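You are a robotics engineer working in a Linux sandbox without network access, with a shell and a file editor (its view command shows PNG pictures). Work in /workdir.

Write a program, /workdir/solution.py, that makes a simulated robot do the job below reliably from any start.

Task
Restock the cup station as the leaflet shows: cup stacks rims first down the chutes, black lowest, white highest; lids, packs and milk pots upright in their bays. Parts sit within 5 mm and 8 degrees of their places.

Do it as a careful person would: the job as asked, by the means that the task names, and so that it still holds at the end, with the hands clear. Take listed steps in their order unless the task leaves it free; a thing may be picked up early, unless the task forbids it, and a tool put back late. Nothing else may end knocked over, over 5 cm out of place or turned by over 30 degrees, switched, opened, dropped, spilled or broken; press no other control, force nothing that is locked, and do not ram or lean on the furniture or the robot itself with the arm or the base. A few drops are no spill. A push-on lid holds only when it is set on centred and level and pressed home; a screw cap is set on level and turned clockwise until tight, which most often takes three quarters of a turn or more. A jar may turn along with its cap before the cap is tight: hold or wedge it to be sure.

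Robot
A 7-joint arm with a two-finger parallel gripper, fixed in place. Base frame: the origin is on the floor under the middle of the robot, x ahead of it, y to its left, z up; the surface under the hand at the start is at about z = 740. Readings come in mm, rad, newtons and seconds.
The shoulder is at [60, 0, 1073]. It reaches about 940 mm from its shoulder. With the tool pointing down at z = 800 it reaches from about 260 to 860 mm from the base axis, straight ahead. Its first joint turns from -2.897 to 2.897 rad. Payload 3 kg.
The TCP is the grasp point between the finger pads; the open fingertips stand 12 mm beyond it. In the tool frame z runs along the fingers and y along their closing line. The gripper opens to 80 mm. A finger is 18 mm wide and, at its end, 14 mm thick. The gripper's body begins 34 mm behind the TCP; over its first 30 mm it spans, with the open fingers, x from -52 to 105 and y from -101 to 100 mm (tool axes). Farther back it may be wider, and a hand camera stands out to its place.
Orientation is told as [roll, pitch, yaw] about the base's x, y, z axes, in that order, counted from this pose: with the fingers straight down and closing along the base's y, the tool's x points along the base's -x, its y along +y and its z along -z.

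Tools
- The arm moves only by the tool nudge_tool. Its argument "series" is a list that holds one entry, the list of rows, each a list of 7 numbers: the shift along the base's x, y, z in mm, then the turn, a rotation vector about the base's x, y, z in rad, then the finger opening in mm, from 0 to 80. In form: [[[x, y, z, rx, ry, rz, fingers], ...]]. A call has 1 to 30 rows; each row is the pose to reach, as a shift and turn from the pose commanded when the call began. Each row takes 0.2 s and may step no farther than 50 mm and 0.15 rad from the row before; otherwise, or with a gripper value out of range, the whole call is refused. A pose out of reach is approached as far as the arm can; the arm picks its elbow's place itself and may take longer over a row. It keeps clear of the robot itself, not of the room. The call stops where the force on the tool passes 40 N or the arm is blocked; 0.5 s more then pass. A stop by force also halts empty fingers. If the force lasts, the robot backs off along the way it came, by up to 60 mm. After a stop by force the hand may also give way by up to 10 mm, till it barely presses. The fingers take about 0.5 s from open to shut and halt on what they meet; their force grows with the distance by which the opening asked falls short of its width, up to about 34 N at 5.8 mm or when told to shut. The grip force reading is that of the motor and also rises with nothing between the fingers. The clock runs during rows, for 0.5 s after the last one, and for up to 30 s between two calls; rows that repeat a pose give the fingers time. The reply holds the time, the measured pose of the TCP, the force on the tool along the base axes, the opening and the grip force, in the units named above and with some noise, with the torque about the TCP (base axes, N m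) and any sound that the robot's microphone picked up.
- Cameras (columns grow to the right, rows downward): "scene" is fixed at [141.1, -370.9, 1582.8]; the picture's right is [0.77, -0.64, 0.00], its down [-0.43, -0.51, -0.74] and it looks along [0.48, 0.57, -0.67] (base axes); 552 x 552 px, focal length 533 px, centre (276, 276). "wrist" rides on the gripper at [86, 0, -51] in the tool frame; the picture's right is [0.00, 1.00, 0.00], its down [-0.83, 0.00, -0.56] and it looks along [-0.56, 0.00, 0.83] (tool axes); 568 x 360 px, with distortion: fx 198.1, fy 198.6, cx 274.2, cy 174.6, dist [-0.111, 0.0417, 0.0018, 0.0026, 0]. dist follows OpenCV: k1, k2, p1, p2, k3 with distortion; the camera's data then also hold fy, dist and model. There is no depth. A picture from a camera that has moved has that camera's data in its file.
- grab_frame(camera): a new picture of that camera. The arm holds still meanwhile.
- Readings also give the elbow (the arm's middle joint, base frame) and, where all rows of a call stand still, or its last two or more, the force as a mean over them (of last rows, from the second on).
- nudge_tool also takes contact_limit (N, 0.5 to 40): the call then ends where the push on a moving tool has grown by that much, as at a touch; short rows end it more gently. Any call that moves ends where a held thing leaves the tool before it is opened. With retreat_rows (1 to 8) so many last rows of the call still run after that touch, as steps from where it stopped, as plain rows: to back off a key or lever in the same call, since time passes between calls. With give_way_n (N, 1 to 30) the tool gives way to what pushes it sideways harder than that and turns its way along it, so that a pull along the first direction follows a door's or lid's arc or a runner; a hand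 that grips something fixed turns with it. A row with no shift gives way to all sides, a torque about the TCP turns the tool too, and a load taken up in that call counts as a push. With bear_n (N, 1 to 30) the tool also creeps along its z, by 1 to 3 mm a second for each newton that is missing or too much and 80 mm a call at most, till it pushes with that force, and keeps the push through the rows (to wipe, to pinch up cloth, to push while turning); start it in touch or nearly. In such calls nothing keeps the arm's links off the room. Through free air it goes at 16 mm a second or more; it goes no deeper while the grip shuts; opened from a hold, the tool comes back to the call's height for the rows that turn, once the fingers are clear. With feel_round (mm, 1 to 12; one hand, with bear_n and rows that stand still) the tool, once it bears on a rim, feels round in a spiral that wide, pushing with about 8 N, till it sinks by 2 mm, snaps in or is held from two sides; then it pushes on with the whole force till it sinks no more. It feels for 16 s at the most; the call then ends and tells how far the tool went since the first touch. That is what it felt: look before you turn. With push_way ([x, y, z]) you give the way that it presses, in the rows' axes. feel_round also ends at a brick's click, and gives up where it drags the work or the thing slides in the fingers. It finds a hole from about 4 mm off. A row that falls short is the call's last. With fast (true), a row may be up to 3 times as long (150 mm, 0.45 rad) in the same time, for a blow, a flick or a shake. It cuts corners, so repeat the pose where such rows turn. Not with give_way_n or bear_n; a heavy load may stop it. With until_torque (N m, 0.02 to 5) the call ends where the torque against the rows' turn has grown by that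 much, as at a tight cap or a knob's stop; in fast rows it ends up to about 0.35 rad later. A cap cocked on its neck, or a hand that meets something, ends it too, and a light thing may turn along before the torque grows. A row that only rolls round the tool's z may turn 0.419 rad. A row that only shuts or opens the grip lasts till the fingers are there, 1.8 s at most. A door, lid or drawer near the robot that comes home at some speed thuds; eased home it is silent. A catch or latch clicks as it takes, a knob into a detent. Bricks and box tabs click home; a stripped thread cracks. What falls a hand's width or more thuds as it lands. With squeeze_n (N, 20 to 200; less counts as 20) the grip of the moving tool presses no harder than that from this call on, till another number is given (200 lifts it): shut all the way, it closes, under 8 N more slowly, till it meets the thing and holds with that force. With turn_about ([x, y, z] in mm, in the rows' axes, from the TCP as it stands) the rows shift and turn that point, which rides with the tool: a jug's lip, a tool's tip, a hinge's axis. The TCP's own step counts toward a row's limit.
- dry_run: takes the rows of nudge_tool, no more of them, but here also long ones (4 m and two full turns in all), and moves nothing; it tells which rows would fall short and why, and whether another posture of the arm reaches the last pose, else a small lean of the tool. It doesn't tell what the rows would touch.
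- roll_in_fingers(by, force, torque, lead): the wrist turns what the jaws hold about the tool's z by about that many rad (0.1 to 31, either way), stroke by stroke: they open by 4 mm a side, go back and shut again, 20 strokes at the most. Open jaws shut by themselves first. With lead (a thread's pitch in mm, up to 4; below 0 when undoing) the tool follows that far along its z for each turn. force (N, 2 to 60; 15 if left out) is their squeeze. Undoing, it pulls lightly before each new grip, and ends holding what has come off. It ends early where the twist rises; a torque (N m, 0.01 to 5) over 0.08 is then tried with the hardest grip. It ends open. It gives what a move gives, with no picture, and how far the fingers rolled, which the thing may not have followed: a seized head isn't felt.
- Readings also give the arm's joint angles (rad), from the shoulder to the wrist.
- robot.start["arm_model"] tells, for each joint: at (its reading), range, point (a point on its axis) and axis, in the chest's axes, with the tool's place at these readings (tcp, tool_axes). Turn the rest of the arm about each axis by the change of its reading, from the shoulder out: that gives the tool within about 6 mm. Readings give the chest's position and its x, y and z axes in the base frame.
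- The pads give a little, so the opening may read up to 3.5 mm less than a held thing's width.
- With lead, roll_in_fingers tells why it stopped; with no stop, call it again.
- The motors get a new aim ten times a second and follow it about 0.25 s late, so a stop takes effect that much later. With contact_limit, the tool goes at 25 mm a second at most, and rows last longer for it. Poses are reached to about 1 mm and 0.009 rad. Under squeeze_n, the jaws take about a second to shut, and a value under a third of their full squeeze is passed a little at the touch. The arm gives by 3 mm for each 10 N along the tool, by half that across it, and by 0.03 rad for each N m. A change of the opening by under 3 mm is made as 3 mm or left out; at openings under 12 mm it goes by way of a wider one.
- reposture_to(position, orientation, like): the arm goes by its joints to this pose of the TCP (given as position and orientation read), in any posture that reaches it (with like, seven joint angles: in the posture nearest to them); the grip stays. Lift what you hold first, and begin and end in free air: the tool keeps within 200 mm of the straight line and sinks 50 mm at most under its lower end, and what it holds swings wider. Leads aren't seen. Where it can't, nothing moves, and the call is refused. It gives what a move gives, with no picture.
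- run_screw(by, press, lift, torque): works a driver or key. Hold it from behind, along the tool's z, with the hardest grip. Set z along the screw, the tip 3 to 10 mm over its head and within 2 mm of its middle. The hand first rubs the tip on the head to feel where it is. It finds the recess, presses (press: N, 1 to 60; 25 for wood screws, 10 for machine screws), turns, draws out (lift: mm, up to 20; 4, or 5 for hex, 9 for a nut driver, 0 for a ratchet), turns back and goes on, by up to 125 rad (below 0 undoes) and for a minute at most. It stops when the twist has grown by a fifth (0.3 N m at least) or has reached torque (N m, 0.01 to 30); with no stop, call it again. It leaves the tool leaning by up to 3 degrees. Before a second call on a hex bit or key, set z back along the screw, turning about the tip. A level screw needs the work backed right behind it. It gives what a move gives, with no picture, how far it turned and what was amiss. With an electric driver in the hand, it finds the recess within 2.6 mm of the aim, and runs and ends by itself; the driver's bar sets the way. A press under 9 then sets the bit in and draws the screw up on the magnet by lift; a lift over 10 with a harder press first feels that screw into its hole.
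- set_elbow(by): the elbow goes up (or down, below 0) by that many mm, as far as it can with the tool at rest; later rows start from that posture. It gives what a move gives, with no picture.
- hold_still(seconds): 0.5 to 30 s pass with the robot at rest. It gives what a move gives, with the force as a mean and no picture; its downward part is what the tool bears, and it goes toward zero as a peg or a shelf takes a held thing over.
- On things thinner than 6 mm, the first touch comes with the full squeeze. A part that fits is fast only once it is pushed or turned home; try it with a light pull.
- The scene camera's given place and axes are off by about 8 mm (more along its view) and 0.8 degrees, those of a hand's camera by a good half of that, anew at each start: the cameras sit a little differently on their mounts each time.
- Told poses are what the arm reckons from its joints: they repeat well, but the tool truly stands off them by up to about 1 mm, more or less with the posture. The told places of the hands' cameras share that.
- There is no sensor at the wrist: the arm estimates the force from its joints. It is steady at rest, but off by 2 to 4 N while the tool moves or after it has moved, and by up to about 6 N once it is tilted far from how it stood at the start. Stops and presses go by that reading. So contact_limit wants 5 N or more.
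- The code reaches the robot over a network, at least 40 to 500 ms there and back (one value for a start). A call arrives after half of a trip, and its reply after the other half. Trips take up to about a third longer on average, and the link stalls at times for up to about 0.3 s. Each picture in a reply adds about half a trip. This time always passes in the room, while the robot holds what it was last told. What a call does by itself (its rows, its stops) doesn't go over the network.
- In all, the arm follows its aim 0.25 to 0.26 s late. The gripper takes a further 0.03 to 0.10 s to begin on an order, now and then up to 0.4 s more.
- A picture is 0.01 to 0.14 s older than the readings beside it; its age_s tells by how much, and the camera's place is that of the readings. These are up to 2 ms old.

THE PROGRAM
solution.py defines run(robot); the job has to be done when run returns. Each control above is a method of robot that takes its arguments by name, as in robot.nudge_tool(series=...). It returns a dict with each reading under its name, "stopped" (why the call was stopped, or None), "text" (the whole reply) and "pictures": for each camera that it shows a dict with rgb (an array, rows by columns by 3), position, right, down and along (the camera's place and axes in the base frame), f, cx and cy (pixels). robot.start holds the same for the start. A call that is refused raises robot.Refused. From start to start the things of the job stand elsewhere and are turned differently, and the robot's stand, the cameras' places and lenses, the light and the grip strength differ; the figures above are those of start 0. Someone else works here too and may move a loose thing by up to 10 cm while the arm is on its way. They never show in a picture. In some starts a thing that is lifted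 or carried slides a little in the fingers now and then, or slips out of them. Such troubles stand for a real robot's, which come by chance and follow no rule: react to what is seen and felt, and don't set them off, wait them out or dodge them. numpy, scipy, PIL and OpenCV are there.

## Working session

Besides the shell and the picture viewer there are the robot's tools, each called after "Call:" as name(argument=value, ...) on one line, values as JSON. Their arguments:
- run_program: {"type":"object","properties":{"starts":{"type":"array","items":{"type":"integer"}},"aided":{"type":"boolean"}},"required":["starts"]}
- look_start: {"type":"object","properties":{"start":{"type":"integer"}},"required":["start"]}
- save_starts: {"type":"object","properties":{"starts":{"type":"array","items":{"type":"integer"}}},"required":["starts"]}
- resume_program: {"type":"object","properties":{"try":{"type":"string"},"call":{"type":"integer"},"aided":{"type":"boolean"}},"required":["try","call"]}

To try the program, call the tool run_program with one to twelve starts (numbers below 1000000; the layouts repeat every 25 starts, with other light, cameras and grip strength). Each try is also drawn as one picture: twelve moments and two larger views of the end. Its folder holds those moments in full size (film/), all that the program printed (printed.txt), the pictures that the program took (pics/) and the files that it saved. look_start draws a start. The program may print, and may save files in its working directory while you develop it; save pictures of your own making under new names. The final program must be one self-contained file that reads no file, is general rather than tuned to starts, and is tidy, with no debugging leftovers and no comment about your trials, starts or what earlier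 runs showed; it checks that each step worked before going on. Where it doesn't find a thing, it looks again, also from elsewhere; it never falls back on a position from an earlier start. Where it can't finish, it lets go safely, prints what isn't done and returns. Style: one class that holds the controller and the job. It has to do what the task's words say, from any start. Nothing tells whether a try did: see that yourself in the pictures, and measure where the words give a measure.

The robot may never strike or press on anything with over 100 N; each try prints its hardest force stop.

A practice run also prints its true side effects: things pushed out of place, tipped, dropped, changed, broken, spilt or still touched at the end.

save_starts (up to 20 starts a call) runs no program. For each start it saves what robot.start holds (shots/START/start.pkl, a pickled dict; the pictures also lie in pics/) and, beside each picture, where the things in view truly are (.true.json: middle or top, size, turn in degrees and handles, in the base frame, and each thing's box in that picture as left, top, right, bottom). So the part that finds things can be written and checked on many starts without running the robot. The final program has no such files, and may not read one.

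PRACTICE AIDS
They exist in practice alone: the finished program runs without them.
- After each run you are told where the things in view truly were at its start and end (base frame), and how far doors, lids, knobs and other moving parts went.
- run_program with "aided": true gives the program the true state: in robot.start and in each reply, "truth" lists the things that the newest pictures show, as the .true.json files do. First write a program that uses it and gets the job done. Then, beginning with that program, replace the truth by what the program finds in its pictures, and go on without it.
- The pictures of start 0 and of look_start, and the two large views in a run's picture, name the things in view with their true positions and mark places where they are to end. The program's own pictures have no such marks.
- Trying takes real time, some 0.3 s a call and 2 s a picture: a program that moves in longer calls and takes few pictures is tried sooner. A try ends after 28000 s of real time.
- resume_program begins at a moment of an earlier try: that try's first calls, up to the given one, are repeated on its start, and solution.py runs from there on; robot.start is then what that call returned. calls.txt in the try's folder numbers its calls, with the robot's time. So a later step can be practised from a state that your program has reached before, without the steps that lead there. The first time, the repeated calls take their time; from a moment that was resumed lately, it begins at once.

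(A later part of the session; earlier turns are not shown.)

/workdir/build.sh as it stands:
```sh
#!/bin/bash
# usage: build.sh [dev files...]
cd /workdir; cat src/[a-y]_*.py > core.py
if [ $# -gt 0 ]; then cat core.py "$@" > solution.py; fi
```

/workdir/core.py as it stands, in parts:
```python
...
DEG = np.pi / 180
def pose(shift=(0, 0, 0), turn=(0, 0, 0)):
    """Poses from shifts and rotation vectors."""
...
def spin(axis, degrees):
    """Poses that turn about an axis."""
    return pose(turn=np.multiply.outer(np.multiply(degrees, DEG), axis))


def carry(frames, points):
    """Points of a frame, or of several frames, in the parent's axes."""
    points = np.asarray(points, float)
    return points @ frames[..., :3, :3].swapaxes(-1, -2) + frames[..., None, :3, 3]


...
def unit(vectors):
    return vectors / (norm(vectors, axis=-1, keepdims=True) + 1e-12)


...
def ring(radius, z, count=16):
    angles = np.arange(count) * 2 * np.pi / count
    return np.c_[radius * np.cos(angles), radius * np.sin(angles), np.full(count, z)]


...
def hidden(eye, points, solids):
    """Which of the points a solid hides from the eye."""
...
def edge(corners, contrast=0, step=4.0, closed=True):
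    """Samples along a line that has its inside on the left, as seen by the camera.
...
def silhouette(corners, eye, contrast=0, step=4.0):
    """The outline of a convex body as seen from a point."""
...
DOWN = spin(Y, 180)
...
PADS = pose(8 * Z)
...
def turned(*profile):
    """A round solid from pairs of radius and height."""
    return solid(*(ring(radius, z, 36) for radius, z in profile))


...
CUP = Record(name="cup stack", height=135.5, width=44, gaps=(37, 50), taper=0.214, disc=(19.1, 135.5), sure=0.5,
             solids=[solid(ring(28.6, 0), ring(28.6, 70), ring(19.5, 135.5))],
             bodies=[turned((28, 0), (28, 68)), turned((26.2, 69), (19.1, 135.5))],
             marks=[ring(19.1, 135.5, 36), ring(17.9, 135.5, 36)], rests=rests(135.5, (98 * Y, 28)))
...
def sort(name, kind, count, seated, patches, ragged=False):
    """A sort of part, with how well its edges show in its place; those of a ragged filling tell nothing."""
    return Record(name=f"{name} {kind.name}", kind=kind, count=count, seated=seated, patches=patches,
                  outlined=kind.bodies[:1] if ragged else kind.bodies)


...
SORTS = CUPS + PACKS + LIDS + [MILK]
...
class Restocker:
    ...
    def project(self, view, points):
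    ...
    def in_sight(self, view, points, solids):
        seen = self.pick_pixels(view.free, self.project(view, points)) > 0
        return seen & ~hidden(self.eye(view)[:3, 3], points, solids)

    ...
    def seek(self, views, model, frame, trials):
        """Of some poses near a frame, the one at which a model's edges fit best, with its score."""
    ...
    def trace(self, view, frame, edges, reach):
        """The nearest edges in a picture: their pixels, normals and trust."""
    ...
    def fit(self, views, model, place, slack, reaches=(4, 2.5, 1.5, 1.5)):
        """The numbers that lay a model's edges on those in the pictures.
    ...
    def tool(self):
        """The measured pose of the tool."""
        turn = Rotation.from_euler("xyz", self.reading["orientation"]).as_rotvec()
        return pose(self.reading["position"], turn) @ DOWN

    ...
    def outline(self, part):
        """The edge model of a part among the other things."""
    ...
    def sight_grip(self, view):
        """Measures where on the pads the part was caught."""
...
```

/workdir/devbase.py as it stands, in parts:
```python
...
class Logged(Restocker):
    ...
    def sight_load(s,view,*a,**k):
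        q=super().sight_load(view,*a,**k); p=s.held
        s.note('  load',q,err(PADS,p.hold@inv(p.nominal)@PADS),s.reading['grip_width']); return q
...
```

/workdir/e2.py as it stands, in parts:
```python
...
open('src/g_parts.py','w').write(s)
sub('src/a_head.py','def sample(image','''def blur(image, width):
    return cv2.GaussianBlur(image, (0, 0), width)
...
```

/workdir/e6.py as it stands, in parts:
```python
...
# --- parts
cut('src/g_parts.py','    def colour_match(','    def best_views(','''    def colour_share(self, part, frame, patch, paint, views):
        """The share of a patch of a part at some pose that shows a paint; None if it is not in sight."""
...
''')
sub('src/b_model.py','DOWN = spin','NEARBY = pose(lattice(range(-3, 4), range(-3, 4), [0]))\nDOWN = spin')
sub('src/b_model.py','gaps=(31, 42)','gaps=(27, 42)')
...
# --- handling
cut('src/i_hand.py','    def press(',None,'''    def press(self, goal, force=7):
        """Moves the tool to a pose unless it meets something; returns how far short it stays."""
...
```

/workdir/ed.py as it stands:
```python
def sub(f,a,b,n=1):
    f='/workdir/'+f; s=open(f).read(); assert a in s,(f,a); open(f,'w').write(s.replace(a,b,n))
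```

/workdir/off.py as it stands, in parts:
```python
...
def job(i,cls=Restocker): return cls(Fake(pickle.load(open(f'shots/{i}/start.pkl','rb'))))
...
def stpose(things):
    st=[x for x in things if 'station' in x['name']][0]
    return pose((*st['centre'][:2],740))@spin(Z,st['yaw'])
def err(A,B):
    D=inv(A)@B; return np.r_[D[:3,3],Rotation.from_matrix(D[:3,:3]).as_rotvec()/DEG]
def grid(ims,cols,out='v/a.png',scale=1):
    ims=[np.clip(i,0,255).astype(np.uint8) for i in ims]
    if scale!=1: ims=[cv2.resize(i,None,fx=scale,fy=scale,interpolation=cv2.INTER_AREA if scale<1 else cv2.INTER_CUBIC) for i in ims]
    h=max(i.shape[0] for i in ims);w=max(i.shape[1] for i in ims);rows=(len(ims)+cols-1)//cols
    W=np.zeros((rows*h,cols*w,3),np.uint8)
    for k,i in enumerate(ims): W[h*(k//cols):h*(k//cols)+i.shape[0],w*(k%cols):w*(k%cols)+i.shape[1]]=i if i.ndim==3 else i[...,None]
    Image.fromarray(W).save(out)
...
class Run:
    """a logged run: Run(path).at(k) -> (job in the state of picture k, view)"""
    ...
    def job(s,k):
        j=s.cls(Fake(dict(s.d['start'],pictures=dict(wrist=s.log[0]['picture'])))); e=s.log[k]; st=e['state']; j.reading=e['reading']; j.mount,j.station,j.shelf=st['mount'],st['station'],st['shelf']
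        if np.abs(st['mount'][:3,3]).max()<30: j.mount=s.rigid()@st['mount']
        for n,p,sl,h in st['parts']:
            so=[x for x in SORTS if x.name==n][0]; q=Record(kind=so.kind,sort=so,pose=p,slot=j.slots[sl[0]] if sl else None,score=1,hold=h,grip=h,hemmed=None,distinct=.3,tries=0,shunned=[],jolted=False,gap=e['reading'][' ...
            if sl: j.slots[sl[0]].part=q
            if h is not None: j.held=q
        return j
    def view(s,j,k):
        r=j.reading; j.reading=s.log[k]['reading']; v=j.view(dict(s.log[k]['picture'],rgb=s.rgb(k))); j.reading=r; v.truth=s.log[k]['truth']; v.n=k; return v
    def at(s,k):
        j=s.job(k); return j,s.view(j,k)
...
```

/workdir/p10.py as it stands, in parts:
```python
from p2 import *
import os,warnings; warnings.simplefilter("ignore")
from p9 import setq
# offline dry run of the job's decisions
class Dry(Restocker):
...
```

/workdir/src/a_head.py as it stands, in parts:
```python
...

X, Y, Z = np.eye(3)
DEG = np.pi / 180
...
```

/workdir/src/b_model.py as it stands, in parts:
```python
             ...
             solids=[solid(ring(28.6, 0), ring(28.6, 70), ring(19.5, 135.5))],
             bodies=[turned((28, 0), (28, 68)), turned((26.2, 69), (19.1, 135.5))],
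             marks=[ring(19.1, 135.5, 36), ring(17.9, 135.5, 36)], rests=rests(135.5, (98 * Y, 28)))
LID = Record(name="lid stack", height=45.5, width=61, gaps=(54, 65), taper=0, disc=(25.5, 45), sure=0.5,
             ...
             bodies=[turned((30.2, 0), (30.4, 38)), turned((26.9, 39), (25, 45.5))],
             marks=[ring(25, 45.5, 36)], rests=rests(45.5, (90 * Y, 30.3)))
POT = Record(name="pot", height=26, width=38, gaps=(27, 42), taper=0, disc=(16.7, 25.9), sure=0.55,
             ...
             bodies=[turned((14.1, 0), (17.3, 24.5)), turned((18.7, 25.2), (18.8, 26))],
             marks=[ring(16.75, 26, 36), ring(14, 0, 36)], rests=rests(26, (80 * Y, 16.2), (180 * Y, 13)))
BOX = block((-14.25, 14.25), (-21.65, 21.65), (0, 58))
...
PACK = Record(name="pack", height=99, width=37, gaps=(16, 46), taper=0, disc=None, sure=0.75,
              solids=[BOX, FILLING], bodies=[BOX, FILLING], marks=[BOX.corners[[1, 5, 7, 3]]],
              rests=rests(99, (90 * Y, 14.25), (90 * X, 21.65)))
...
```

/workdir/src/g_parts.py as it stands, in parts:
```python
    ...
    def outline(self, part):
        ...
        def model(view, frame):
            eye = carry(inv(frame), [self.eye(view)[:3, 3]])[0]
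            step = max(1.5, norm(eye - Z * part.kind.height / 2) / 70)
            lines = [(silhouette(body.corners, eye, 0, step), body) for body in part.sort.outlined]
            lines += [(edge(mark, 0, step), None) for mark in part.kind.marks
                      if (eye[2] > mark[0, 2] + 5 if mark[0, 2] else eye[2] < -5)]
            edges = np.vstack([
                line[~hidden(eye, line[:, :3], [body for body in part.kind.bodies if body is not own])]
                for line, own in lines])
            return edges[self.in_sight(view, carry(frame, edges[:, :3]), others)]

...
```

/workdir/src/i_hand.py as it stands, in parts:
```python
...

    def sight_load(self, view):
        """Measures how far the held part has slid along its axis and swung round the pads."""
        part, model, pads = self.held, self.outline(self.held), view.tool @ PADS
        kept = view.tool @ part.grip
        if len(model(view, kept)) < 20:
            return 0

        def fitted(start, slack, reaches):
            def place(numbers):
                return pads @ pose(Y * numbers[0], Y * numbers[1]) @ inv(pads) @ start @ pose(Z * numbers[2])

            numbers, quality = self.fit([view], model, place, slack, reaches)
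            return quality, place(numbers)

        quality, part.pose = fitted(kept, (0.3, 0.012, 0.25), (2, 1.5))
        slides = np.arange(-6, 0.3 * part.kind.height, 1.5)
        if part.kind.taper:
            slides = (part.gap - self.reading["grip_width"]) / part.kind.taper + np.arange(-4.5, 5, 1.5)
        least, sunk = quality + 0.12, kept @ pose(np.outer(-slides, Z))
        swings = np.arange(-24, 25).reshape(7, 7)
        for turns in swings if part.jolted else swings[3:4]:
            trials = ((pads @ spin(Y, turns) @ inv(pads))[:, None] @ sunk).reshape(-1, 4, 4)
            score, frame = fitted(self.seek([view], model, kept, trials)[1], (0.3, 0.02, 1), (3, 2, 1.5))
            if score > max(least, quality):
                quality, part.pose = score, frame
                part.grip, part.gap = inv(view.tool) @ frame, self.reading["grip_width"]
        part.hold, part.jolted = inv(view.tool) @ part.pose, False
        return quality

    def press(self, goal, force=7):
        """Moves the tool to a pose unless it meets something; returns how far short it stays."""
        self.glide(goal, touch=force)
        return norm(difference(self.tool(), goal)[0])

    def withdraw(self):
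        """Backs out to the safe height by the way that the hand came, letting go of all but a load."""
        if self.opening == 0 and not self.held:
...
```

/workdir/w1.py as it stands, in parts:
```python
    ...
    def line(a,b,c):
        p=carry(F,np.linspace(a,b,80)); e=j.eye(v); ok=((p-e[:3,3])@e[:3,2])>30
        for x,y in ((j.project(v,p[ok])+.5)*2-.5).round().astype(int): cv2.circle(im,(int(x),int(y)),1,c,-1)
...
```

```bash
cd /workdir; cat > w8.py <<'E'
from off import *
# held cup: believed vs true, in chute axes, at the rim
for name in sys.argv[1:]:
    r=Run(name); out=[]
    for k,e in enumerate(r.log[:-1]):
        if 'aim' not in e['tag'] or 'put' not in e['tag']: continue
        nx=r.log[k+1]; st=nx['state']; held=[p for p in st['parts'] if p[3] is not None]
        if not held or 'cup' not in held[0][0] or 'aim' not in nx['tag']: continue
        if norm(np.array(nx['reading']['position'])-e['reading']['position'])<1: continue
        T=nx['truth']; T=T['things'] if isinstance(T,dict) else T
        try: S=stpose(T)
        except: continue
        n,P,_,h=held[0]; c=carry(P,[Z*CUP.height/2])[0]; t=min(T,key=lambda t:norm(np.array(t['centre'])-c))
        C=(S@spin(X,45))[:3,:3]; d=(np.array(t['centre'])-c)@C
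        tilt=np.arccos(P[2,2])/DEG
        print(name[4:],k+1,n[:5],'d',d.round(1),'tilt true',t['tilt'],'bel',round(tilt,1),'w',nx['reading']['grip_width'],'st',err(st['station'],S)[:2].round(1), 'lv',(inv(h)@PADS)[2,3].round(1),'lean',round(np.arccos(-h[2,2])/DEG*np.sign(h[0,2]),0))
E
python w8.py 018_start{25,35,37,39,41,42}
```

```text
start25 20 black d [0.5 0.3 1.5] tilt true 45 bel 44.9 w 40.6 st [-0.  -1.1] lv 122.3 lean 24.0
start25 27 brown d [ 0.7 -0.3  0.8] tilt true 45 bel 45.1 w 41.1 st [-0.  -1.1] lv 119.6 lean 15.0
start25 34 white d [ 0.6 -1.2  1.2] tilt true 46 bel 44.9 w 42.3 st [-0.  -1.1] lv 113.2 lean 13.0
start25 41 black d [-0.1  0.2  0.2] tilt true 44 bel 44.8 w 36.7 st [-0.  -1.1] lv 140.7 lean 44.0
start25 42 black d [ 0.  -0.5 -0.7] tilt true 44 bel 45.2 w 36.6 st [-0.  -1.1] lv 140.7 lean 44.0
start25 49 brown d [-0.7 -0.7  0.7] tilt true 45 bel 45.1 w 40.5 st [ 2.  -1.1] lv 122.0 lean -37.0
start25 56 white d [-0.3 -1.3  2.4] tilt true 47 bel 45.0 w 42.2 st [ 2.  -1.1] lv 115.6 lean 30.0
start35 20 black d [ 0.2 -1.4 -1.4] tilt true 46 bel 45.2 w 42.5 st [-0.5 -1. ] lv 110.1 lean 29.0
start35 27 brown d [ 0.3 -0.4  0.2] tilt true 45 bel 44.9 w 42.8 st [-0.5 -1. ] lv 110.0 lean 30.0
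start35 34 white d [ 0.5 -0.3  0.3] tilt true 45 bel 45.3 w 42.5 st [-0.5 -1. ] lv 110.1 lean 15.0
start35 41 black d [ 0.9 -2.4 -1. ] tilt true 46 bel 44.8 w 43.1 st [-0.5 -1. ] lv 110.0 lean 59.0
start35 48 brown d [ 1.6 -2.  -0.5] tilt true 44 bel 44.9 w 40.6 st [-0.5 -1. ] lv 122.1 lean 53.0
start35 49 brown d [ 1.7 -5.1  2.1] tilt true 41 bel 45.0 w 40.6 st [-0.5 -1. ] lv 124.4 lean 57.0
start35 50 brown d [ 1.8 -6.3  1.7] tilt true 41 bel 45.1 w 40.6 st [-0.5 -1. ] lv 124.5 lean 57.0
start35 51 brown d [-0.5 -6.4  2.1] tilt true 40 bel 45.1 w 40.6 st [-0.5 -1. ] lv 124.5 lean 57.0
start35 52 brown d [-0.5 -5.4  3.1] tilt true 40 bel 44.8 w 40.6 st [-0.5 -1. ] lv 124.6 lean 57.0
start35 53 brown d [ 4.3 -5.6  1.9] tilt true 41 bel 45.0 w 40.6 st [-0.5 -1. ] lv 124.6 lean 57.0
start35 54 brown d [ 4.3 -5.6  1.8] tilt true 41 bel 44.9 w 40.6 st [-0.5 -1. ] lv 124.5 lean 57.0
start35 55 brown d [ 7.  -4.   2.1] tilt true 42 bel 45.1 w 40.6 st [-0.5 -1. ] lv 124.5 lean 56.0
start35 56 brown d [ 7.5 -4.4  0.8] tilt true 42 bel 45.3 w 40.6 st [-0.5 -1. ] lv 122.9 lean 57.0
start35 57 brown d [-5.1 -9.4  1.6] tilt true 37 bel 45.0 w 40.6 st [-0.5 -1. ] lv 123.0 lean 56.0
start35 58 brown d [-3.4 -4.7  0.7] tilt true 41 bel 45.0 w 40.6 st [-0.5 -1. ] lv 123.1 lean 51.0
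start35 59 brown d [-3.2 -4.5  0.8] tilt true 41 bel 45.0 w 40.6 st [-0.5 -1. ] lv 123.1 lean 51.0
start35 60 brown d [-1.6 -6.1  0.5] tilt true 39 bel 44.9 w 40.6 st [-0.5 -1. ] lv 123.1 lean 51.0
start35 61 brown d [-2.  -5.4  1.3] tilt true 40 bel 45.4 w 40.6 st [-0.5 -1. ] lv 123.1 lean 51.0
start35 62 brown d [-6.7  2.6 -1.1] tilt true 6 bel 0.3 w 40.3 st [-0.5 -1. ] lv 123.2 lean 51.0
start35 73 brown d [ 0.7  0.2 -0.2] tilt true 45 bel 45.0 w 43.1 st [-0.5 -1. ] lv 109.9 lean 44.0
start35 80 white d [ 0.6 -1.  -0.8] tilt true 43 bel 44.7 w 43.1 st [-0.5 -1. ] lv 109.7 lean 32.0
start37 20 black d [0.5 0.2 0.2] tilt true 45 bel 45.3 w 43.7 st [-0.5 -0.8] lv 110.1 lean 45.0
start37 27 brown d [ 0.5 -1.   0.9] tilt true 45 bel 44.9 w 43.5 st [-0.5 -0.8] lv 110.1 lean 30.0
start37 34 white d [-0.2  0.1  0.1] tilt true 45 bel 45.3 w 42.8 st [-0.5 -0.8] lv 109.9 lean 15.0
start37 41 black d [-0.7 -6.  -6.8] tilt true 44 bel 45.2 w 40.9 st [-0.5 -0.8] lv 110.1 lean 30.0
start37 42 black d [-3.5 -4.3  3.2] tilt true 46 bel 45.0 w 39.9 st [-0.5 -0.8] lv 123.4 lean 27.0
start37 43 black d [-1.1 -1.6  9.3] tilt true 50 bel 44.9 w 39.9 st [-0.5 -0.8] lv 129.6 lean 23.0
start37 44 black d [-1.3 -2.1  8.7] tilt true 50 bel 45.0 w 39.9 st [-0.5 -0.8] lv 129.5 lean 22.0
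start37 51 brown d [ 0.2 -0.4  0.3] tilt true 45 bel 44.8 w 43.5 st [-0.5 -0.8] lv 110.0 lean 30.0
start37 58 white d [0.4 0.2 0.5] tilt true 45 bel 45.3 w 43.0 st [-0.5 -0.8] lv 110.2 lean 15.0
start39 20 black d [ 0.7 -0.2 -0.8] tilt true 42 bel 44.8 w 43.0 st [ 0.2 -0.5] lv 109.6 lean 33.0
start39 21 black d [ 0.6 -0.7 -1. ] tilt true 41 bel 44.8 w 43.0 st [ 0.2 -0.5] lv 109.5 lean 33.0
start39 22 black d [ 1.1 -0.3 -1.8] tilt true 43 bel 45.1 w 43.0 st [ 0.2 -0.5] lv 109.4 lean 32.0
start39 23 black d [ 0.5 -1.3 -1. ] tilt true 42 bel 45.3 w 43.0 st [ 0.2 -0.5] lv 109.3 lean 32.0
start39 24 black d [ 0.6 -0.  -1.2] tilt true 43 bel 44.9 w 43.0 st [ 0.2 -0.5] lv 109.5 lean 31.0
start39 31 brown d [ 1.1 -2.5 -5.8] tilt true 47 bel 44.8 w 41.1 st [ 0.2 -0.5] lv 109.9 lean 30.0
start39 38 white d [0.8 0.  0.9] tilt true 45 bel 45.2 w 42.9 st [ 0.2 -0.5] lv 110.2 lean 15.0
start39 81 brown d [-2.4  3.  -1. ] tilt true 45 bel 45.1 w 40.5 st [ 0.2 -0.5] lv 121.8 lean -50.0
start39 88 white d [ 0.8  1.2 -1.1] tilt true 45 bel 44.9 w 41.4 st [ 0.2 -0.5] lv 117.9 lean 45.0
start41 25 black d [ 0.5 -0.3 -0.4] tilt true 44 bel 44.9 w 43.0 st [-0.3 -0.7] lv 109.8 lean 31.0
start41 32 brown d [ 0.2 -0.9  0.2] tilt true 45 bel 44.9 w 43.0 st [-0.3 -0.7] lv 110.4 lean 30.0
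start41 39 white d [0.4 0.2 0.7] tilt true 45 bel 45.2 w 43.0 st [-0.3 -0.7] lv 110.2 lean 15.0
start41 46 black d [-1.3 -1.   0.1] tilt true 45 bel 44.7 w 40.7 st [-0.3 -0.7] lv 122.0 lean 44.0
start41 53 brown d [-0.7  0.1 -0.3] tilt true 45 bel 45.2 w 42.6 st [-0.3 -0.7] lv 109.9 lean 30.0
start41 60 white d [ 1.1  0.8 -0.3] tilt true 45 bel 45.3 w 42.8 st [-0.3 -0.7] lv 110.3 lean 15.0
start42 20 black d [ 0.9  0.4 -0.3] tilt true 45 bel 45.0 w 43.9 st [-0.1 -1. ] lv 110.0 lean 45.0
start42 27 brown d [ 0.1 -0.8 -0.4] tilt true 45 bel 44.9 w 43.4 st [-0.1 -1. ] lv 110.0 lean 30.0
start42 34 white d [1.1 0.2 0.4] tilt true 45 bel 45.3 w 43.2 st [-0.1 -1. ] lv 110.1 lean 15.0
start42 41 black d [ 0.7 -3.3 -1.5] tilt true 42 bel 45.3 w 42.3 st [-0.1 -1. ] lv 108.0 lean 48.0
start42 42 black d [ 0.7 -3.3 -0.8] tilt true 45 bel 47.9 w 42.3 st [-0.1 -1. ] lv 108.0 lean 48.0
start42 43 black d [ 0.5 -3.4 -0.4] tilt true 41 bel 44.9 w 42.3 st [-0.1 -1. ] lv 108.1 lean 49.0
start42 44 black d [ 0.  -3.  -0.4] tilt true 43 bel 44.7 w 42.3 st [-0.1 -1. ] lv 108.1 lean 49.0
start42 45 black d [-0.5 -2.7  2.4] tilt true 44 bel 45.1 w 42.3 st [-0.1 -1. ] lv 111.4 lean 47.0
start42 46 black d [ 1.3 -2.9  2.4] tilt true 43 bel 45.2 w 42.3 st [-0.1 -1. ] lv 111.3 lean 47.0
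start42 47 black d [ 1.5 -3.6 -0.3] tilt true 41 bel 44.9 w 42.3 st [-0.1 -1. ] lv 108.6 lean 49.0
start42 48 black d [ 0.2 -3.7 -0. ] tilt true 43 bel 44.9 w 42.3 st [-0.1 -1. ] lv 108.5 lean 49.0
start42 49 black d [ 0.2 -4.5 -0.7] tilt true 41 bel 45.2 w 42.3 st [-0.1 -1. ] lv 107.7 lean 51.0
start42 50 black d [-3.  -5.5 -0.8] tilt true 41 bel 45.0 w 42.3 st [-0.1 -1. ] lv 107.6 lean 51.0
start42 51 black d [-2.5 -4.2 -0.1] tilt true 41 bel 45.0 w 42.3 st [-0.1 -1. ] lv 107.7 lean 50.0
start42 52 black d [ 5.5 -2.3  1.3] tilt true 6 bel 0.2 w 42.3 st [-0.1 -1. ] lv 107.6 lean 50.0
start42 63 black d [ 0.7 -0.4  0.1] tilt true 45 bel 44.9 w 43.2 st [-0.1 -1. ] lv 109.9 lean 30.0
start42 70 brown d [-0.  -0.8  0.7] tilt true 45 bel 45.5 w 43.5 st [-0.1 -1. ] lv 109.9 lean 30.0
start42 77 white d [ 0.3  1.1 -0.4] tilt true 45 bel 44.7 w 43.0 st [-0.1 -1. ] lv 110.1 lean 15.0
```

```bash
cd /workdir; cat > w9.py <<'E'
from off import *
ims=[]
for a in sys.argv[1:]:
    n,k,sw=a.split(':'); r=Run(n); k=int(k); j,v=r.at(k); p=j.held; j2=r.job(k+1); p.pose=v.tool@j2.held.hold
    pads=v.tool@PADS; q=copy(p); q.pose=pads@spin(Y,float(sw))@inv(pads)@p.pose
    im=cv2.resize(np.clip(v.rgb*1.3,0,255).astype(np.uint8),None,fx=4,fy=4,interpolation=cv2.INTER_CUBIC); P=[]
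    for x,c in ((p,(255,0,0)),(q,(0,255,0))):
        px=((j.project(v,carry(x.pose,j.outline(p)(v,x.pose)[:,:3]))+.5)*4-.5).round().astype(int); P.append(px)
        for u,w in px: cv2.circle(im,(u,w),1,c,-1)
    P=np.vstack(P); c=P.mean(0).astype(int); x0=max(0,c[0]-300); y0=max(0,P[:,1].min()-60)
    ims.append(im[y0:y0+760,x0:x0+600])
grid(ims,3)
E
python w9.py 018_start39:20:2.9 018_start42:41:3 018_start35:50:4
```

```text
(no output)
```

View /workdir/v/a.png

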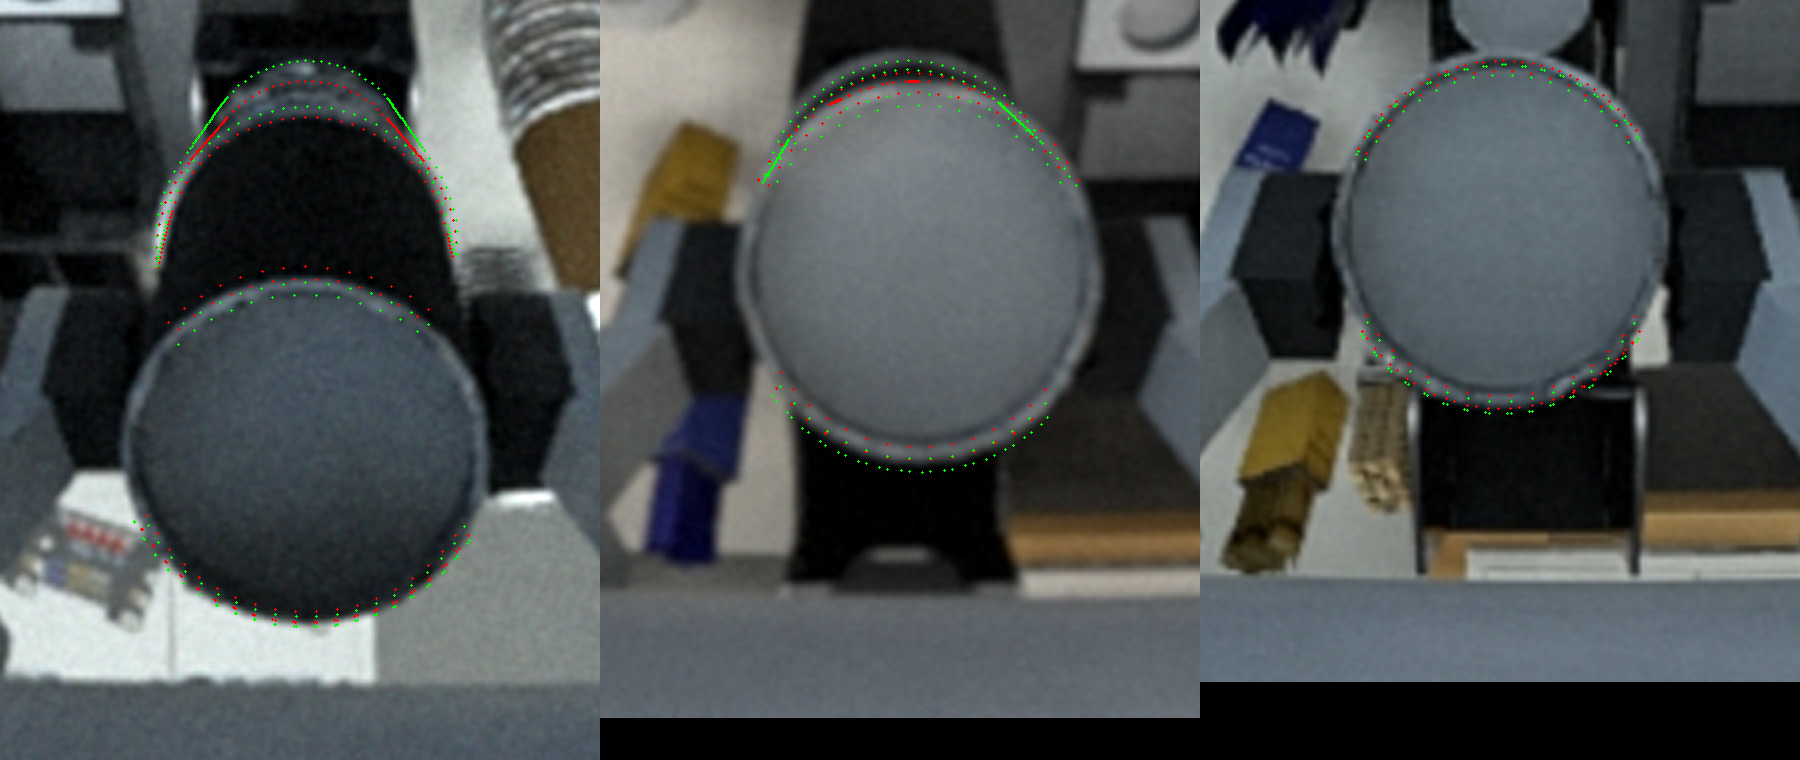

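```bash
cd /workdir; cat > w10.py <<'E'
from off import *
import re
# true pose of held parts against the hold as caught
for path in sorted(glob.glob('runs/01[2-9]_*')):
    name=path[5:]
    try: r=Run(name)
    except: continue
    stops=[int(m.group(1)) for m in re.finditer(r'\[(\d+)\]   STOP',open(path+'/notes.txt').read())]
    h0=None; out=[]
    for k,e in enumerate(r.log):
        st=e['state']; held=[p for p in st['parts'] if p[3] is not None]
        if not held: h0=None; continue
        n,P,_,h=held[0]
        if 'take' in e['tag'].split()[:2] and (k==0 or not any(p[3] is not None for p in r.log[k-1]['state']['parts'])): h0=None; k0=k; continue
        if h0 is None: h0=h; done=False
        if 'aim' not in e['tag'] or 'put' not in e['tag'] or any(k0<s<=k for s in stops) or not e['truth']: continue
        if 'aim' not in r.log[k-1]['tag']: continue
        T=e['truth']; T=T['things'] if isinstance(T,dict) else T
        rd=e['reading']; tool=pose(rd['position'],Rotation.from_euler('xyz',rd['orientation']).as_rotvec())@DOWN
        kind=[x for x in SORTS if x.name==n][0].kind; F=tool@h0; c=carry(F,[Z*kind.height/2])[0]; t=min(T,key=lambda t:norm(np.array(t['centre'])-c)); d=np.array(t['centre'])-c
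        if norm(d)>45 or 'tilt' not in t: continue
        side=np.cross(tool[:3,1],F[:3,2]); dt=t['tilt']-np.arccos(min(1,F[2,2]))/DEG
        if norm(d)>3.2 or abs(dt)>1.6: out.append(f"{k}{kind.name[0]}{kind.name[1]} ax{d@F[:3,2]:.0f} sd{d@side:.0f} y{d@tool[:3,1]:.0f} t{dt:.0f} le{np.arccos(-h0[2,2])/DEG*np.sign(h0[0,2]):.0f};")
        else: out.append('.')
    print(name,''.join(out))
E
python w10.py
```

```text
012_start13 
012_start15 
012_start2 
012_start22 
012_start23 
012_start3 
013_start6 ..............
013_start7 20cu ax0 sd-3 y-2 t-2 le16;33cu ax0 sd-3 y-2 t-2 le46;..78cu ax0 sd-1 y-0 t-2 le46;79cu ax0 sd-1 y-1 t-2 le46;........291li ax-0 sd1 y1 t2 le32;.
013_start8 .....................
013_start9 ...46cu ax-4 sd-4 y-1 t-3 le16;47cu ax-5 sd-4 y-0 t-3 le16;54cu ax-5 sd-2 y0 t-3 le60;55cu ax-5 sd-2 y0 t-3 le60;56cu ax-5 sd-2 y-0 t-3 le60;57cu ax-5 sd-2 y0 t-3 le60;.......184li ax0 sd3 y0 t3 le32;191li ax-6 sd2 y-2 t-1 le-20;192li ax-7 sd2 y-1 t-2 le-20;.
014_start2 ...155cu ax0 sd0 y-0 t7 le60;.........
014_start3 .....113cu ax0 sd0 y0 t2 le75;.........
015_start11 ..............
015_start5 ........165pa ax-28 sd-1 y0 t0 le-0;.......
016_start29 ...............
016_start31 ...............
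016_start32 ..34cu ax-1 sd-3 y1 t-2 le15;...89pa ax-24 sd-1 y0 t1 le-10;......139li ax-0 sd3 y-1 t-0 le30;.
016_start34 ........104pa ax-20 sd2 y-1 t1 le32;..139pa ax-24 sd-0 y-1 t-0 le-0;....
017_start28 ............
017_start31 ...............
018_start25 .27cu ax-9 sd-0 y-0 t0 le15;34cu ax-2 sd-3 y-0 t-1 le15;41cu ax-18 sd-1 y0 t-2 le45;42cu ax-19 sd-2 y1 t-3 le45;.56cu ax-3 sd-1 y0 t2 le30;.78pa ax-1 sd4 y0 t-0 le-32;........
018_start35 ...41cu ax-1 sd-3 y-1 t1 le60;..............
018_start37 ...41cu ax-7 sd-6 y-1 t-1 le30;42cu ax-10 sd-8 y-0 t-1 le30;43cu ax-10 sd-9 y-0 t-1 le30;44cu ax-10 sd-9 y-0 t-1 le30;............
018_start39 .31cu ax-6 sd-3 y-1 t2 le30;.81cu ax-1 sd-4 y-0 t-0 le-50;88cu ax-9 sd1 y-1 t-0 le45;.........
018_start41 ................
018_start42 ................
```

```bash
cd /workdir; cat > w9.py <<'E'
from off import *
ims=[]
for a in sys.argv[1:]:
    n,k=a.split(':'); r=Run(n); k=int(k); j,v=r.at(k); p=j.held; j2=r.job(k+1); p.pose=v.tool@j2.held.hold
    im=cv2.resize(np.clip(v.rgb*1.3,0,255).astype(np.uint8),None,fx=4,fy=4,interpolation=cv2.INTER_CUBIC)
    P=((j.project(v,carry(p.pose,j.outline(p)(v,p.pose)[::2,:3]))+.5)*4-.5).round().astype(int)
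    for u,w in P: cv2.circle(im,(u,w),1,(255,0,0),-1)
    c=P.mean(0).astype(int); x0=max(0,c[0]-230); y0=max(0,P[:,1].min()-40)
    ims.append(im[y0:y0+900,x0:x0+460])
grid(ims,4)
E
python w9.py 018_start39:17 018_start39:28 018_start39:35 018_start25:24
```

```text
(no output)
```

View /workdir/v/a.png

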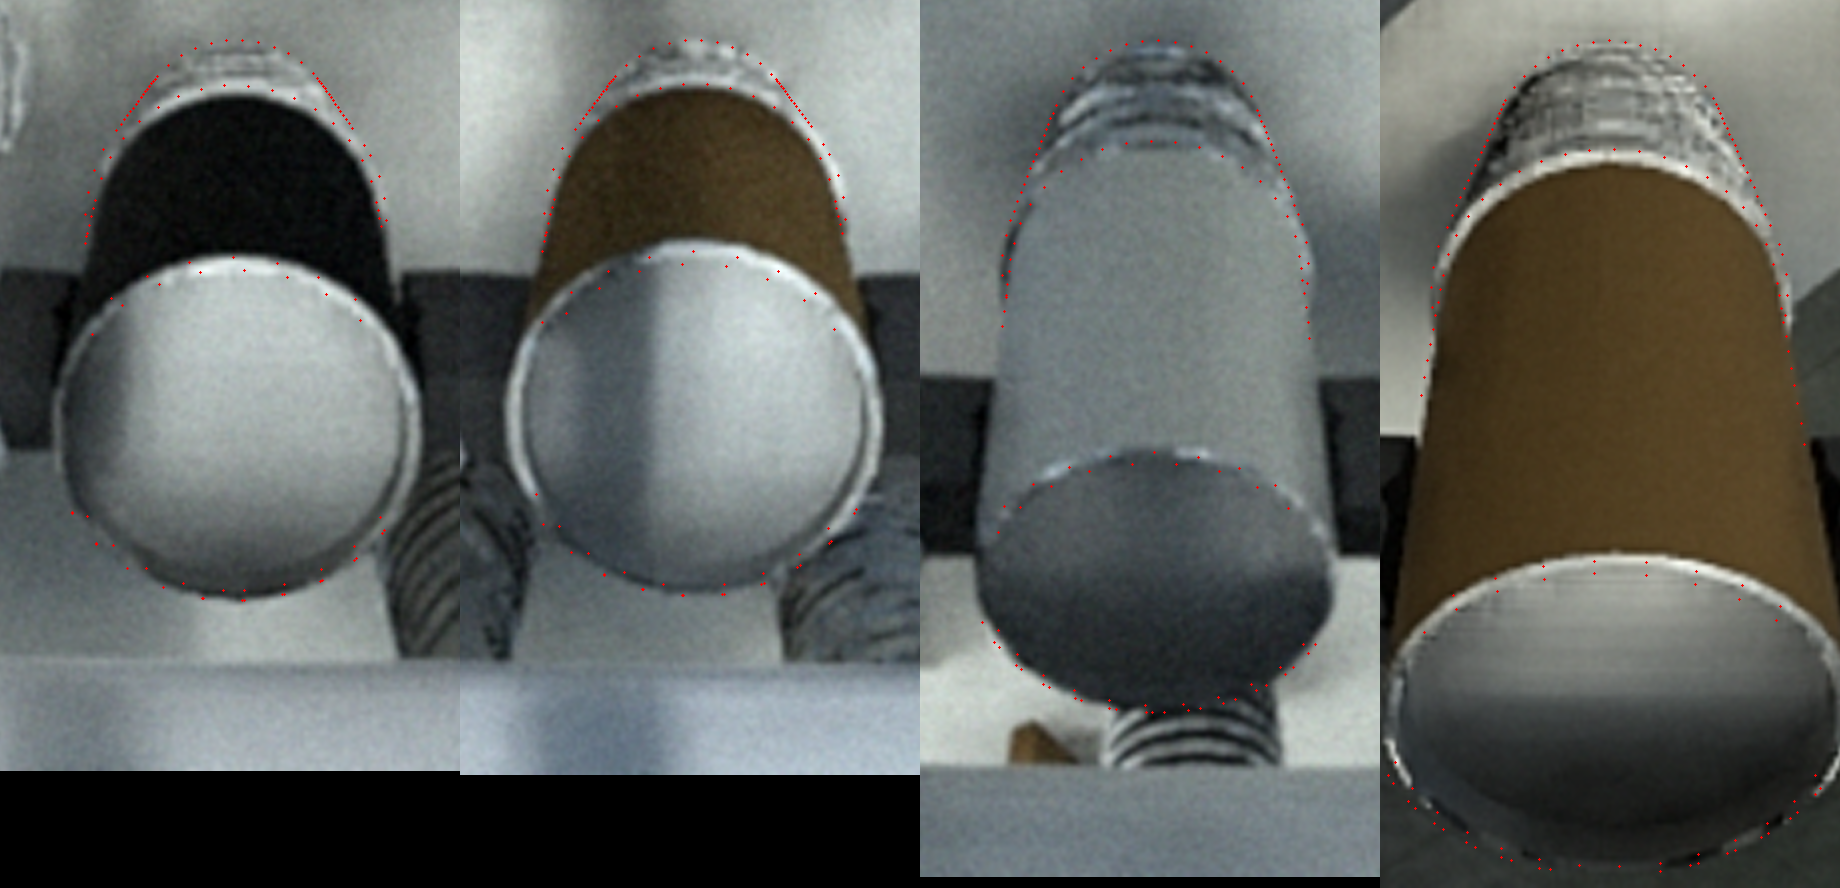

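```bash
cd /workdir; cat > w11.py <<'E'
from off import *
# residuals of each cup edge on after-grip pictures
data=[]
for path in sorted(glob.glob('runs/01[6-9]_*')):
    r=Run(path[5:])
    for k,e in enumerate(r.log[:-1]):
        held=[p for p in e['state']['parts'] if p[3] is not None]
        if held and 'cup' in held[0][0] and 'white' not in held[0][0] and not any(p[3] is not None for p in r.log[k-1]['state']['parts']) and held[0][1][2,2]>.99:
            j,v=r.at(k); j2=r.job(k+1)
            if j2.held: j.held.pose=v.tool@j2.held.hold; data.append((j,v))
print(len(data))
def model_for(j,p,P):
    r1,z1,r0,z0,ri,rr=P
    cone=turned((r1,z1),(r0,z0)); rim=turned((rr,0),(rr,68))
    def model(view,frame,split=False):
        eye=carry(inv(frame),[j.eye(view)[:3,3]])[0]
        a=silhouette(cone.corners,eye,0,1.5); b=silhouette(rim.corners,eye,0,1.5); b=b[~hidden(eye,b[:,:3],[cone])]
        c=edge(ring(r0,z0,36),0,1.5); d=edge(ring(ri,z0,36),-1,1.5)
        e=a[a[:,2]<z1+.01].copy(); e[:,6]=-1
        L=[e,a[(a[:,2]>z1+.01)&(a[:,2]<z0-.01)],b[b[:,2]<.01],b[(b[:,2]>.01)&(b[:,2]<67.9)],c,d]
        L=[x[j.in_sight(view,carry(frame,x[:,:3]),[])] if len(x) else x for x in L]
        return L if split else np.vstack(L)
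    return model
def test(P,show=False):
    Q=[];R=[[] for _ in range(6)]
    for j,v in data:
        p=j.held; m=model_for(j,p,P); st=p.pose
        side=np.cross(v.tool[:3,1],Z); f=j.seek([v],m,st,pose(np.outer(np.arange(-2,2.1,.25),side))@st)[1]
        x,q=j.fit([v],m,lambda x:pose(x)@f,(1,1,.5),(3,2,1.5)); Q.append((q,x[2])); F=pose(x)@f
        for i,E in enumerate(m(v,F,True)):
            if len(E)>3:
                px,inw,tr=j.trace(v,F,E,3); d=((px-j.project(v,carry(F,E[:,:3])))*inw).sum(1)
                if (tr>.3).sum()>3: R[i].append(np.median(d[tr>.3]))
    print(P,'q,dz',np.mean(Q,0).round(3),np.std(Q,0).round(2),'inward px',[f'{np.median(x):.2f}/{np.std(x):.2f}' for x in R],flush=True)
for P in eval(sys.argv[1]): test(P)
E
python w11.py "[(26.2,69,19.1,135.5,17.9,28),(25.4,70.5,19.1,135.5,17.9,28),(25.4,70.5,19.1,135.5,18.1,27.7),(25.2,70.5,19.1,135.5,17.9,27.5)]"
```

```text
50
(26.2, 69, 19.1, 135.5, 17.9, 28) q,dz [ 0.66 -0.28] [0.14 0.6 ] inward px ['0.17/0.46', '-0.05/0.44', '0.40/0.41', '0.38/0.39', '-0.05/0.33', '-0.42/0.74']
(25.4, 70.5, 19.1, 135.5, 17.9, 28) q,dz [0.62 0.23] [0.13 0.51] inward px ['-0.20/0.59', '-0.32/0.65', '0.87/0.47', '0.86/0.41', '-0.16/0.28', '-0.18/0.39']
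(25.4, 70.5, 19.1, 135.5, 18.1, 27.7) q,dz [0.63 0.1 ] [0.12 0.48] inward px ['-0.16/0.58', '-0.32/0.57', '0.72/0.51', '0.55/0.35', '-0.22/0.37', '0.16/0.54']
(25.2, 70.5, 19.1, 135.5, 17.9, 27.5) q,dz [0.64 0.29] [0.13 0.51] inward px ['-0.13/0.70', '-0.42/0.62', '0.75/0.40', '0.57/0.40', '-0.12/0.28', '-0.10/0.29']
```

```bash
cd /workdir; cat > w12.py <<'E'
from off import *
import re,os
# replay of the held-part estimates against the truth
KIND=os.environ.get('KIND','cup'); V=os.environ.get('V')
def cases():
    for path in sorted(glob.glob('runs/01[3-9]_*')+glob.glob('runs/02*')):
        r=Run(path[5:])
        if not r.log[20]['truth']: continue
        stops=[int(m.group(1)) for m in re.finditer(r'\[(\d+)\]   STOP',open(path+'/notes.txt').read())]
        H=[any(p[3] is not None for p in e['state']['parts']) for e in r.log]+[False]
        for k in range(1,len(r.log)):
            if H[k] and not H[k-1]:
                n=[p for p in r.log[k]['state']['parts'] if p[3] is not None][0]
                if KIND in n[0] and n[1][2,2]>.99:
                    m=k
                    while H[m+1]: m+=1
                    yield r,k,m,stops
def run(sel):
  E=[]
  for i,(r,k0,k1,stops) in enumerate(cases()):
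    if i%2 not in sel: continue
    j,v=r.at(k0); p=j.held; p.gap=j.reading['grip_width']; p.jolted=False; p.pose=v.tool@p.hold; j.sight_grip(v); bumped=False; line=[]
    for k in range(k0+1,k1+1):
        e=r.log[k]; j.reading=e['reading']; v=r.view(j,k)
        if k in stops: p.jolted=bumped=True
        p.pose=v.tool@p.hold; q=j.sight_load(v)
        T=e['truth']; T=T['things'] if isinstance(T,dict) else T
        c=carry(p.pose,[Z*p.kind.height/2])[0]; t=min(T,key=lambda t:norm(np.array(t['centre'])-c)); d=np.array(t['centre'])-c
        if 'put' not in e['tag'] or 'tilt' not in t or norm(d)>40: continue
        ax=p.pose[:3,2]; tilt=np.arccos(min(1,ax[2]))/DEG
        if KIND=='cup':
            up=unit(Z-ax*ax[2]); dt=t['tilt']-tilt; rim=d@up+68*dt*DEG; x=(rim,d@np.cross(up,ax),d@ax,dt)
        else: x=(d@unit(np.cross(v.tool[:3,1],ax)),d@v.tool[:3,1],d@ax,t['tilt']-tilt)
        E.append((bumped,*x)); line.append((k,bumped,x,q))
    if V and any(max(abs(x[0]),abs(x[1]))>float(V) or abs(x[2])>4 for _,_,x,_ in line): print(r.path[5:],k0,p.sort.name[:5],f'le{np.arccos(-p.hold[2,2])/DEG*np.sign(p.hold[0,2]):.0f}',' '.join(f"{k}{'*'*b}({x[0]:.0f},{x[1]:.0f},{x[2]:.0f},{x[3]:.0f}|{q:.1f})" for k,b,x,q in line[:6]))
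  return E
if __name__=='__main__':
    from multiprocessing import Pool
    E=np.array(sum(Pool(2).map(run,[(0,),(1,)]),[]))
    for b in (0,1):
        F=E[E[:,0]==b,1:]
        if len(F): print('bumped' if b else 'plain',len(F),'mean',F.mean(0),'sd',F.std(0),'over3',(np.abs(F[:,0])>3).sum(),'over5',(np.abs(F[:,0])>5).sum(),'side>2.5',(np.abs(F[:,1])>2.5).sum())
E
export OMP_NUM_THREADS=1; time V=3 python w12.py
```

```text
013_start7 75 black le40 77(0,1,0,0|0.7) 78(-4,2,-0,-2|0.8) 79(-3,2,-0,-2|0.7) 80*(1,1,0,0|0.7) 81*(2,1,0,1|0.7) 82*(1,1,-1,0|0.7)
016_start32 38 black le40 40(-3,-1,2,-1|0.6) 41(-3,-1,2,-1|0.7) 42*(-10,1,4,-5|0.7) 43*(-11,1,4,-5|0.7) 44*(-11,1,4,-5|0.6) 45*(-4,-0,0,-2|0.6)
018_start39 17 black le31 19(-3,1,-1,-3|0.6) 20(-4,1,-1,-3|0.6) 21*(-4,0,-1,-3|0.6) 22*(-3,1,-2,-2|0.6) 23*(-3,1,-1,-2|0.6) 24*(-3,1,-1,-2|0.6)
013_start9 51 black le60 54(-7,-1,-5,-3|0.4) 55(-7,-1,2,-3|0.8) 56(-7,-0,2,-3|0.8) 57(-7,-1,2,-4|0.8)
015_start5 90 white le14 92(-3,0,1,-0|0.6) 93(-1,1,1,1|0.5)
016_start32 31 white le15 33(-3,-0,2,-1|0.6) 34(-4,-0,2,-1|0.7)
018_start35 45 brown le55 47(-4,2,-1,-1|0.6) 48(-11,2,2,-4|0.7) 49(-11,2,2,-4|0.6) 50(-11,2,2,-4|0.7) 51*(-12,-1,2,-5|0.7) 52*(-11,-0,3,-5|0.7)
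018_start35 77 white le32 79(-3,0,-1,-2|0.5) 80(-3,1,-1,-2|0.5)
018_start37 38 black le22 40(-1,0,-1,-0|0.6) 41(-0,-0,6,2|0.4) 42(3,-1,9,4|0.5) 43(5,-1,9,5|0.4) 44(4,-1,9,5|0.4)
018_start39 28 brown le29 30(-0,1,-5,2|0.4) 31(1,1,-6,3|0.3)
018_start42 38 black le48 40(-7,0,-1,-3|0.8) 41(-7,1,-1,-3|0.8) 42*(-8,1,-0,-4|0.8) 43*(-8,1,-0,-4|0.7) 44*(-3,0,3,-1|0.7) 45*(-4,-0,2,-1|0.7)
plain 231 mean [-0.7   0.39  0.24 -0.15] sd [2.03 0.7  1.49 1.09] over3 23 over5 9 side>2.5 1
bumped 87 mean [-2.98  0.44 -0.23 -1.52] sd [4.22 1.66 1.64 1.74] over3 33 over5 22 side>2.5 12
real	0m29.192s
user	0m51.411s
sys	0m0.613s
```

```bash
cd /workdir; cp -r src src_old2; python - <<'E'
from ed import sub
s=open('src/i_hand.py').read()
a=s.index('    def sight_load'); b=s.index('    def press')
new='''    def sight_load(self, view):
        """Measures how far the held part has slid between the pads and swung round them.

        A swing shows but faintly, so a large one is only looked for after a jolt.
        """
        part, model, pads = self.held, self.outline(self.held), view.tool @ PADS
        kept = view.tool @ part.grip
        if len(model(view, kept)) < 20:
            return 0
        across, axis = unit(np.cross(pads[:3, 1], kept[:3, 2])), kept[:3, 2]

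        def fitted(start, slack, reaches):
            def place(numbers):
                swing = pads @ pose(Y * numbers[0], Y * numbers[1]) @ inv(pads)
                return swing @ pose(numbers[2] * axis + numbers[3] * across) @ start

            numbers, quality = self.fit([view], model, place, slack, reaches)
            return quality, place(numbers)

        quality, part.pose = fitted(kept, P('s1'), (2, 1.5))
        slides = np.arange(-6, 0.3 * part.kind.height, 1.5)
        if part.kind.taper:
            slides = (part.gap - self.reading["grip_width"]) / part.kind.taper + np.arange(-7.5, 5, 1.5)
        least = quality + P('gain')
        sunk = pose([sideways * across - slide * axis for slide in slides for sideways in np.arange(-9, 9.1, 0.75)
                     if abs(sideways) < 2 + abs(slide)]) @ kept
        for swing in P('jolt') if part.jolted else P('calm'):
            trials = pads @ spin(Y, swing) @ inv(pads) @ sunk
            score, frame = fitted(self.seek([view], model, kept, trials)[1], P('s2'), (3, 2, 1.5))
            if (score := score - P('pen') * abs(swing)) > max(least, quality):
                quality, part.pose = score, frame
                part.grip, part.gap = inv(view.tool) @ frame, self.reading["grip_width"]
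        part.hold, part.jolted = inv(view.tool) @ part.pose, False
        return quality

'''
open('src/i_hand.py','w').write(s[:a]+new+s[b:])
sub('src/b_model.py','marks=[ring(19.1, 135.5, 36), ring(17.9, 135.5, 36)]','marks=[(ring(19.1, 135.5, 36), 0), (ring(P("ri"), 135.5, 36), P("pol"))]')
sub('src/b_model.py','marks=[ring(25, 45.5, 36)]','marks=[(ring(25, 45.5, 36), 0)]')
sub('src/b_model.py','marks=[ring(16.75, 26, 36), ring(14, 0, 36)]','marks=[(ring(16.75, 26, 36), 0), (ring(14, 0, 36), 0)]')
sub('src/b_model.py','marks=[BOX.corners[[1, 5, 7, 3]]]','marks=[(BOX.corners[[1, 5, 7, 3]], 0)]')
sub('src/b_model.py','turned((28, 0), (28, 68)), turned((26.2, 69), (19.1, 135.5))','turned((P("rr"), 0), (P("rr"), 68)), turned(P("cone"), (19.1, 135.5))')
sub('src/g_parts.py','(edge(mark, 0, step), None) for mark in part.kind.marks','(edge(mark, contrast, step), None) for mark, contrast in part.kind.marks')
sub('src/a_head.py','X, Y, Z = np.eye(3)','''import os
PAR=dict(s1=(0.3, 0.012, 0.25, 0.25),s2=(0.3,0.012,1,0.7),gain=0.12,jolt=range(-24,25,3),calm=[0],pen=0.008,ri=17.9,pol=0,rr=28,cone=(26.2,69)); PAR.update(eval('dict(%s)'%os.environ.get('PAR',''))); P=PAR.get
X, Y, Z = np.eye(3)''')
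E
./build.sh; export OMP_NUM_THREADS=1; for p in "" "pol=-1" "pol=-1,cone=(25.6,70)" "pol=-1,cone=(25.6,70),rr=27.6" "pol=-1,cone=(25.2,70.5),rr=27.6"; do echo $p; PAR=$p python w12.py; done
```

```text
plain 231 mean [-0.76  0.38  0.25 -0.26] sd [1.64 0.74 1.01 0.72] over3 19 over5 10 side>2.5 3
bumped 87 mean [-13.91   1.33   1.35  -6.12] sd [12.07  3.68  2.25  5.28] over3 58 over5 52 side>2.5 27
pol=-1
plain 231 mean [-0.77  0.41  0.19 -0.24] sd [1.64 0.73 0.95 0.71] over3 20 over5 9 side>2.5 3
bumped 87 mean [-15.65   1.83   1.3   -6.84] sd [9.43 3.19 1.51 4.16] over3 73 over5 70 side>2.5 33
pol=-1,cone=(25.6,70)
plain 231 mean [-0.33  0.43  0.06 -0.12] sd [1.45 0.66 1.05 0.64] over3 13 over5 4 side>2.5 0
bumped 87 mean [-15.62   1.76   1.3   -6.84] sd [10.03  3.2   1.68  4.36] over3 72 over5 69 side>2.5 31
pol=-1,cone=(25.6,70),rr=27.6
plain 231 mean [-0.14  0.41 -0.   -0.07] sd [1.66 0.64 0.91 0.71] over3 14 over5 7 side>2.5 0
bumped 87 mean [-14.62   1.87   1.17  -6.4 ] sd [9.93 3.45 1.67 4.31] over3 71 over5 68 side>2.5 30
pol=-1,cone=(25.2,70.5),rr=27.6
plain 231 mean [-0.03  0.38 -0.14 -0.06] sd [1.78 0.66 1.   0.78] over3 15 over5 8 side>2.5 0
bumped 87 mean [-15.5    1.8    1.26  -6.79] sd [9.51 3.07 1.56 4.16] over3 70 over5 69 side>2.5 32
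```

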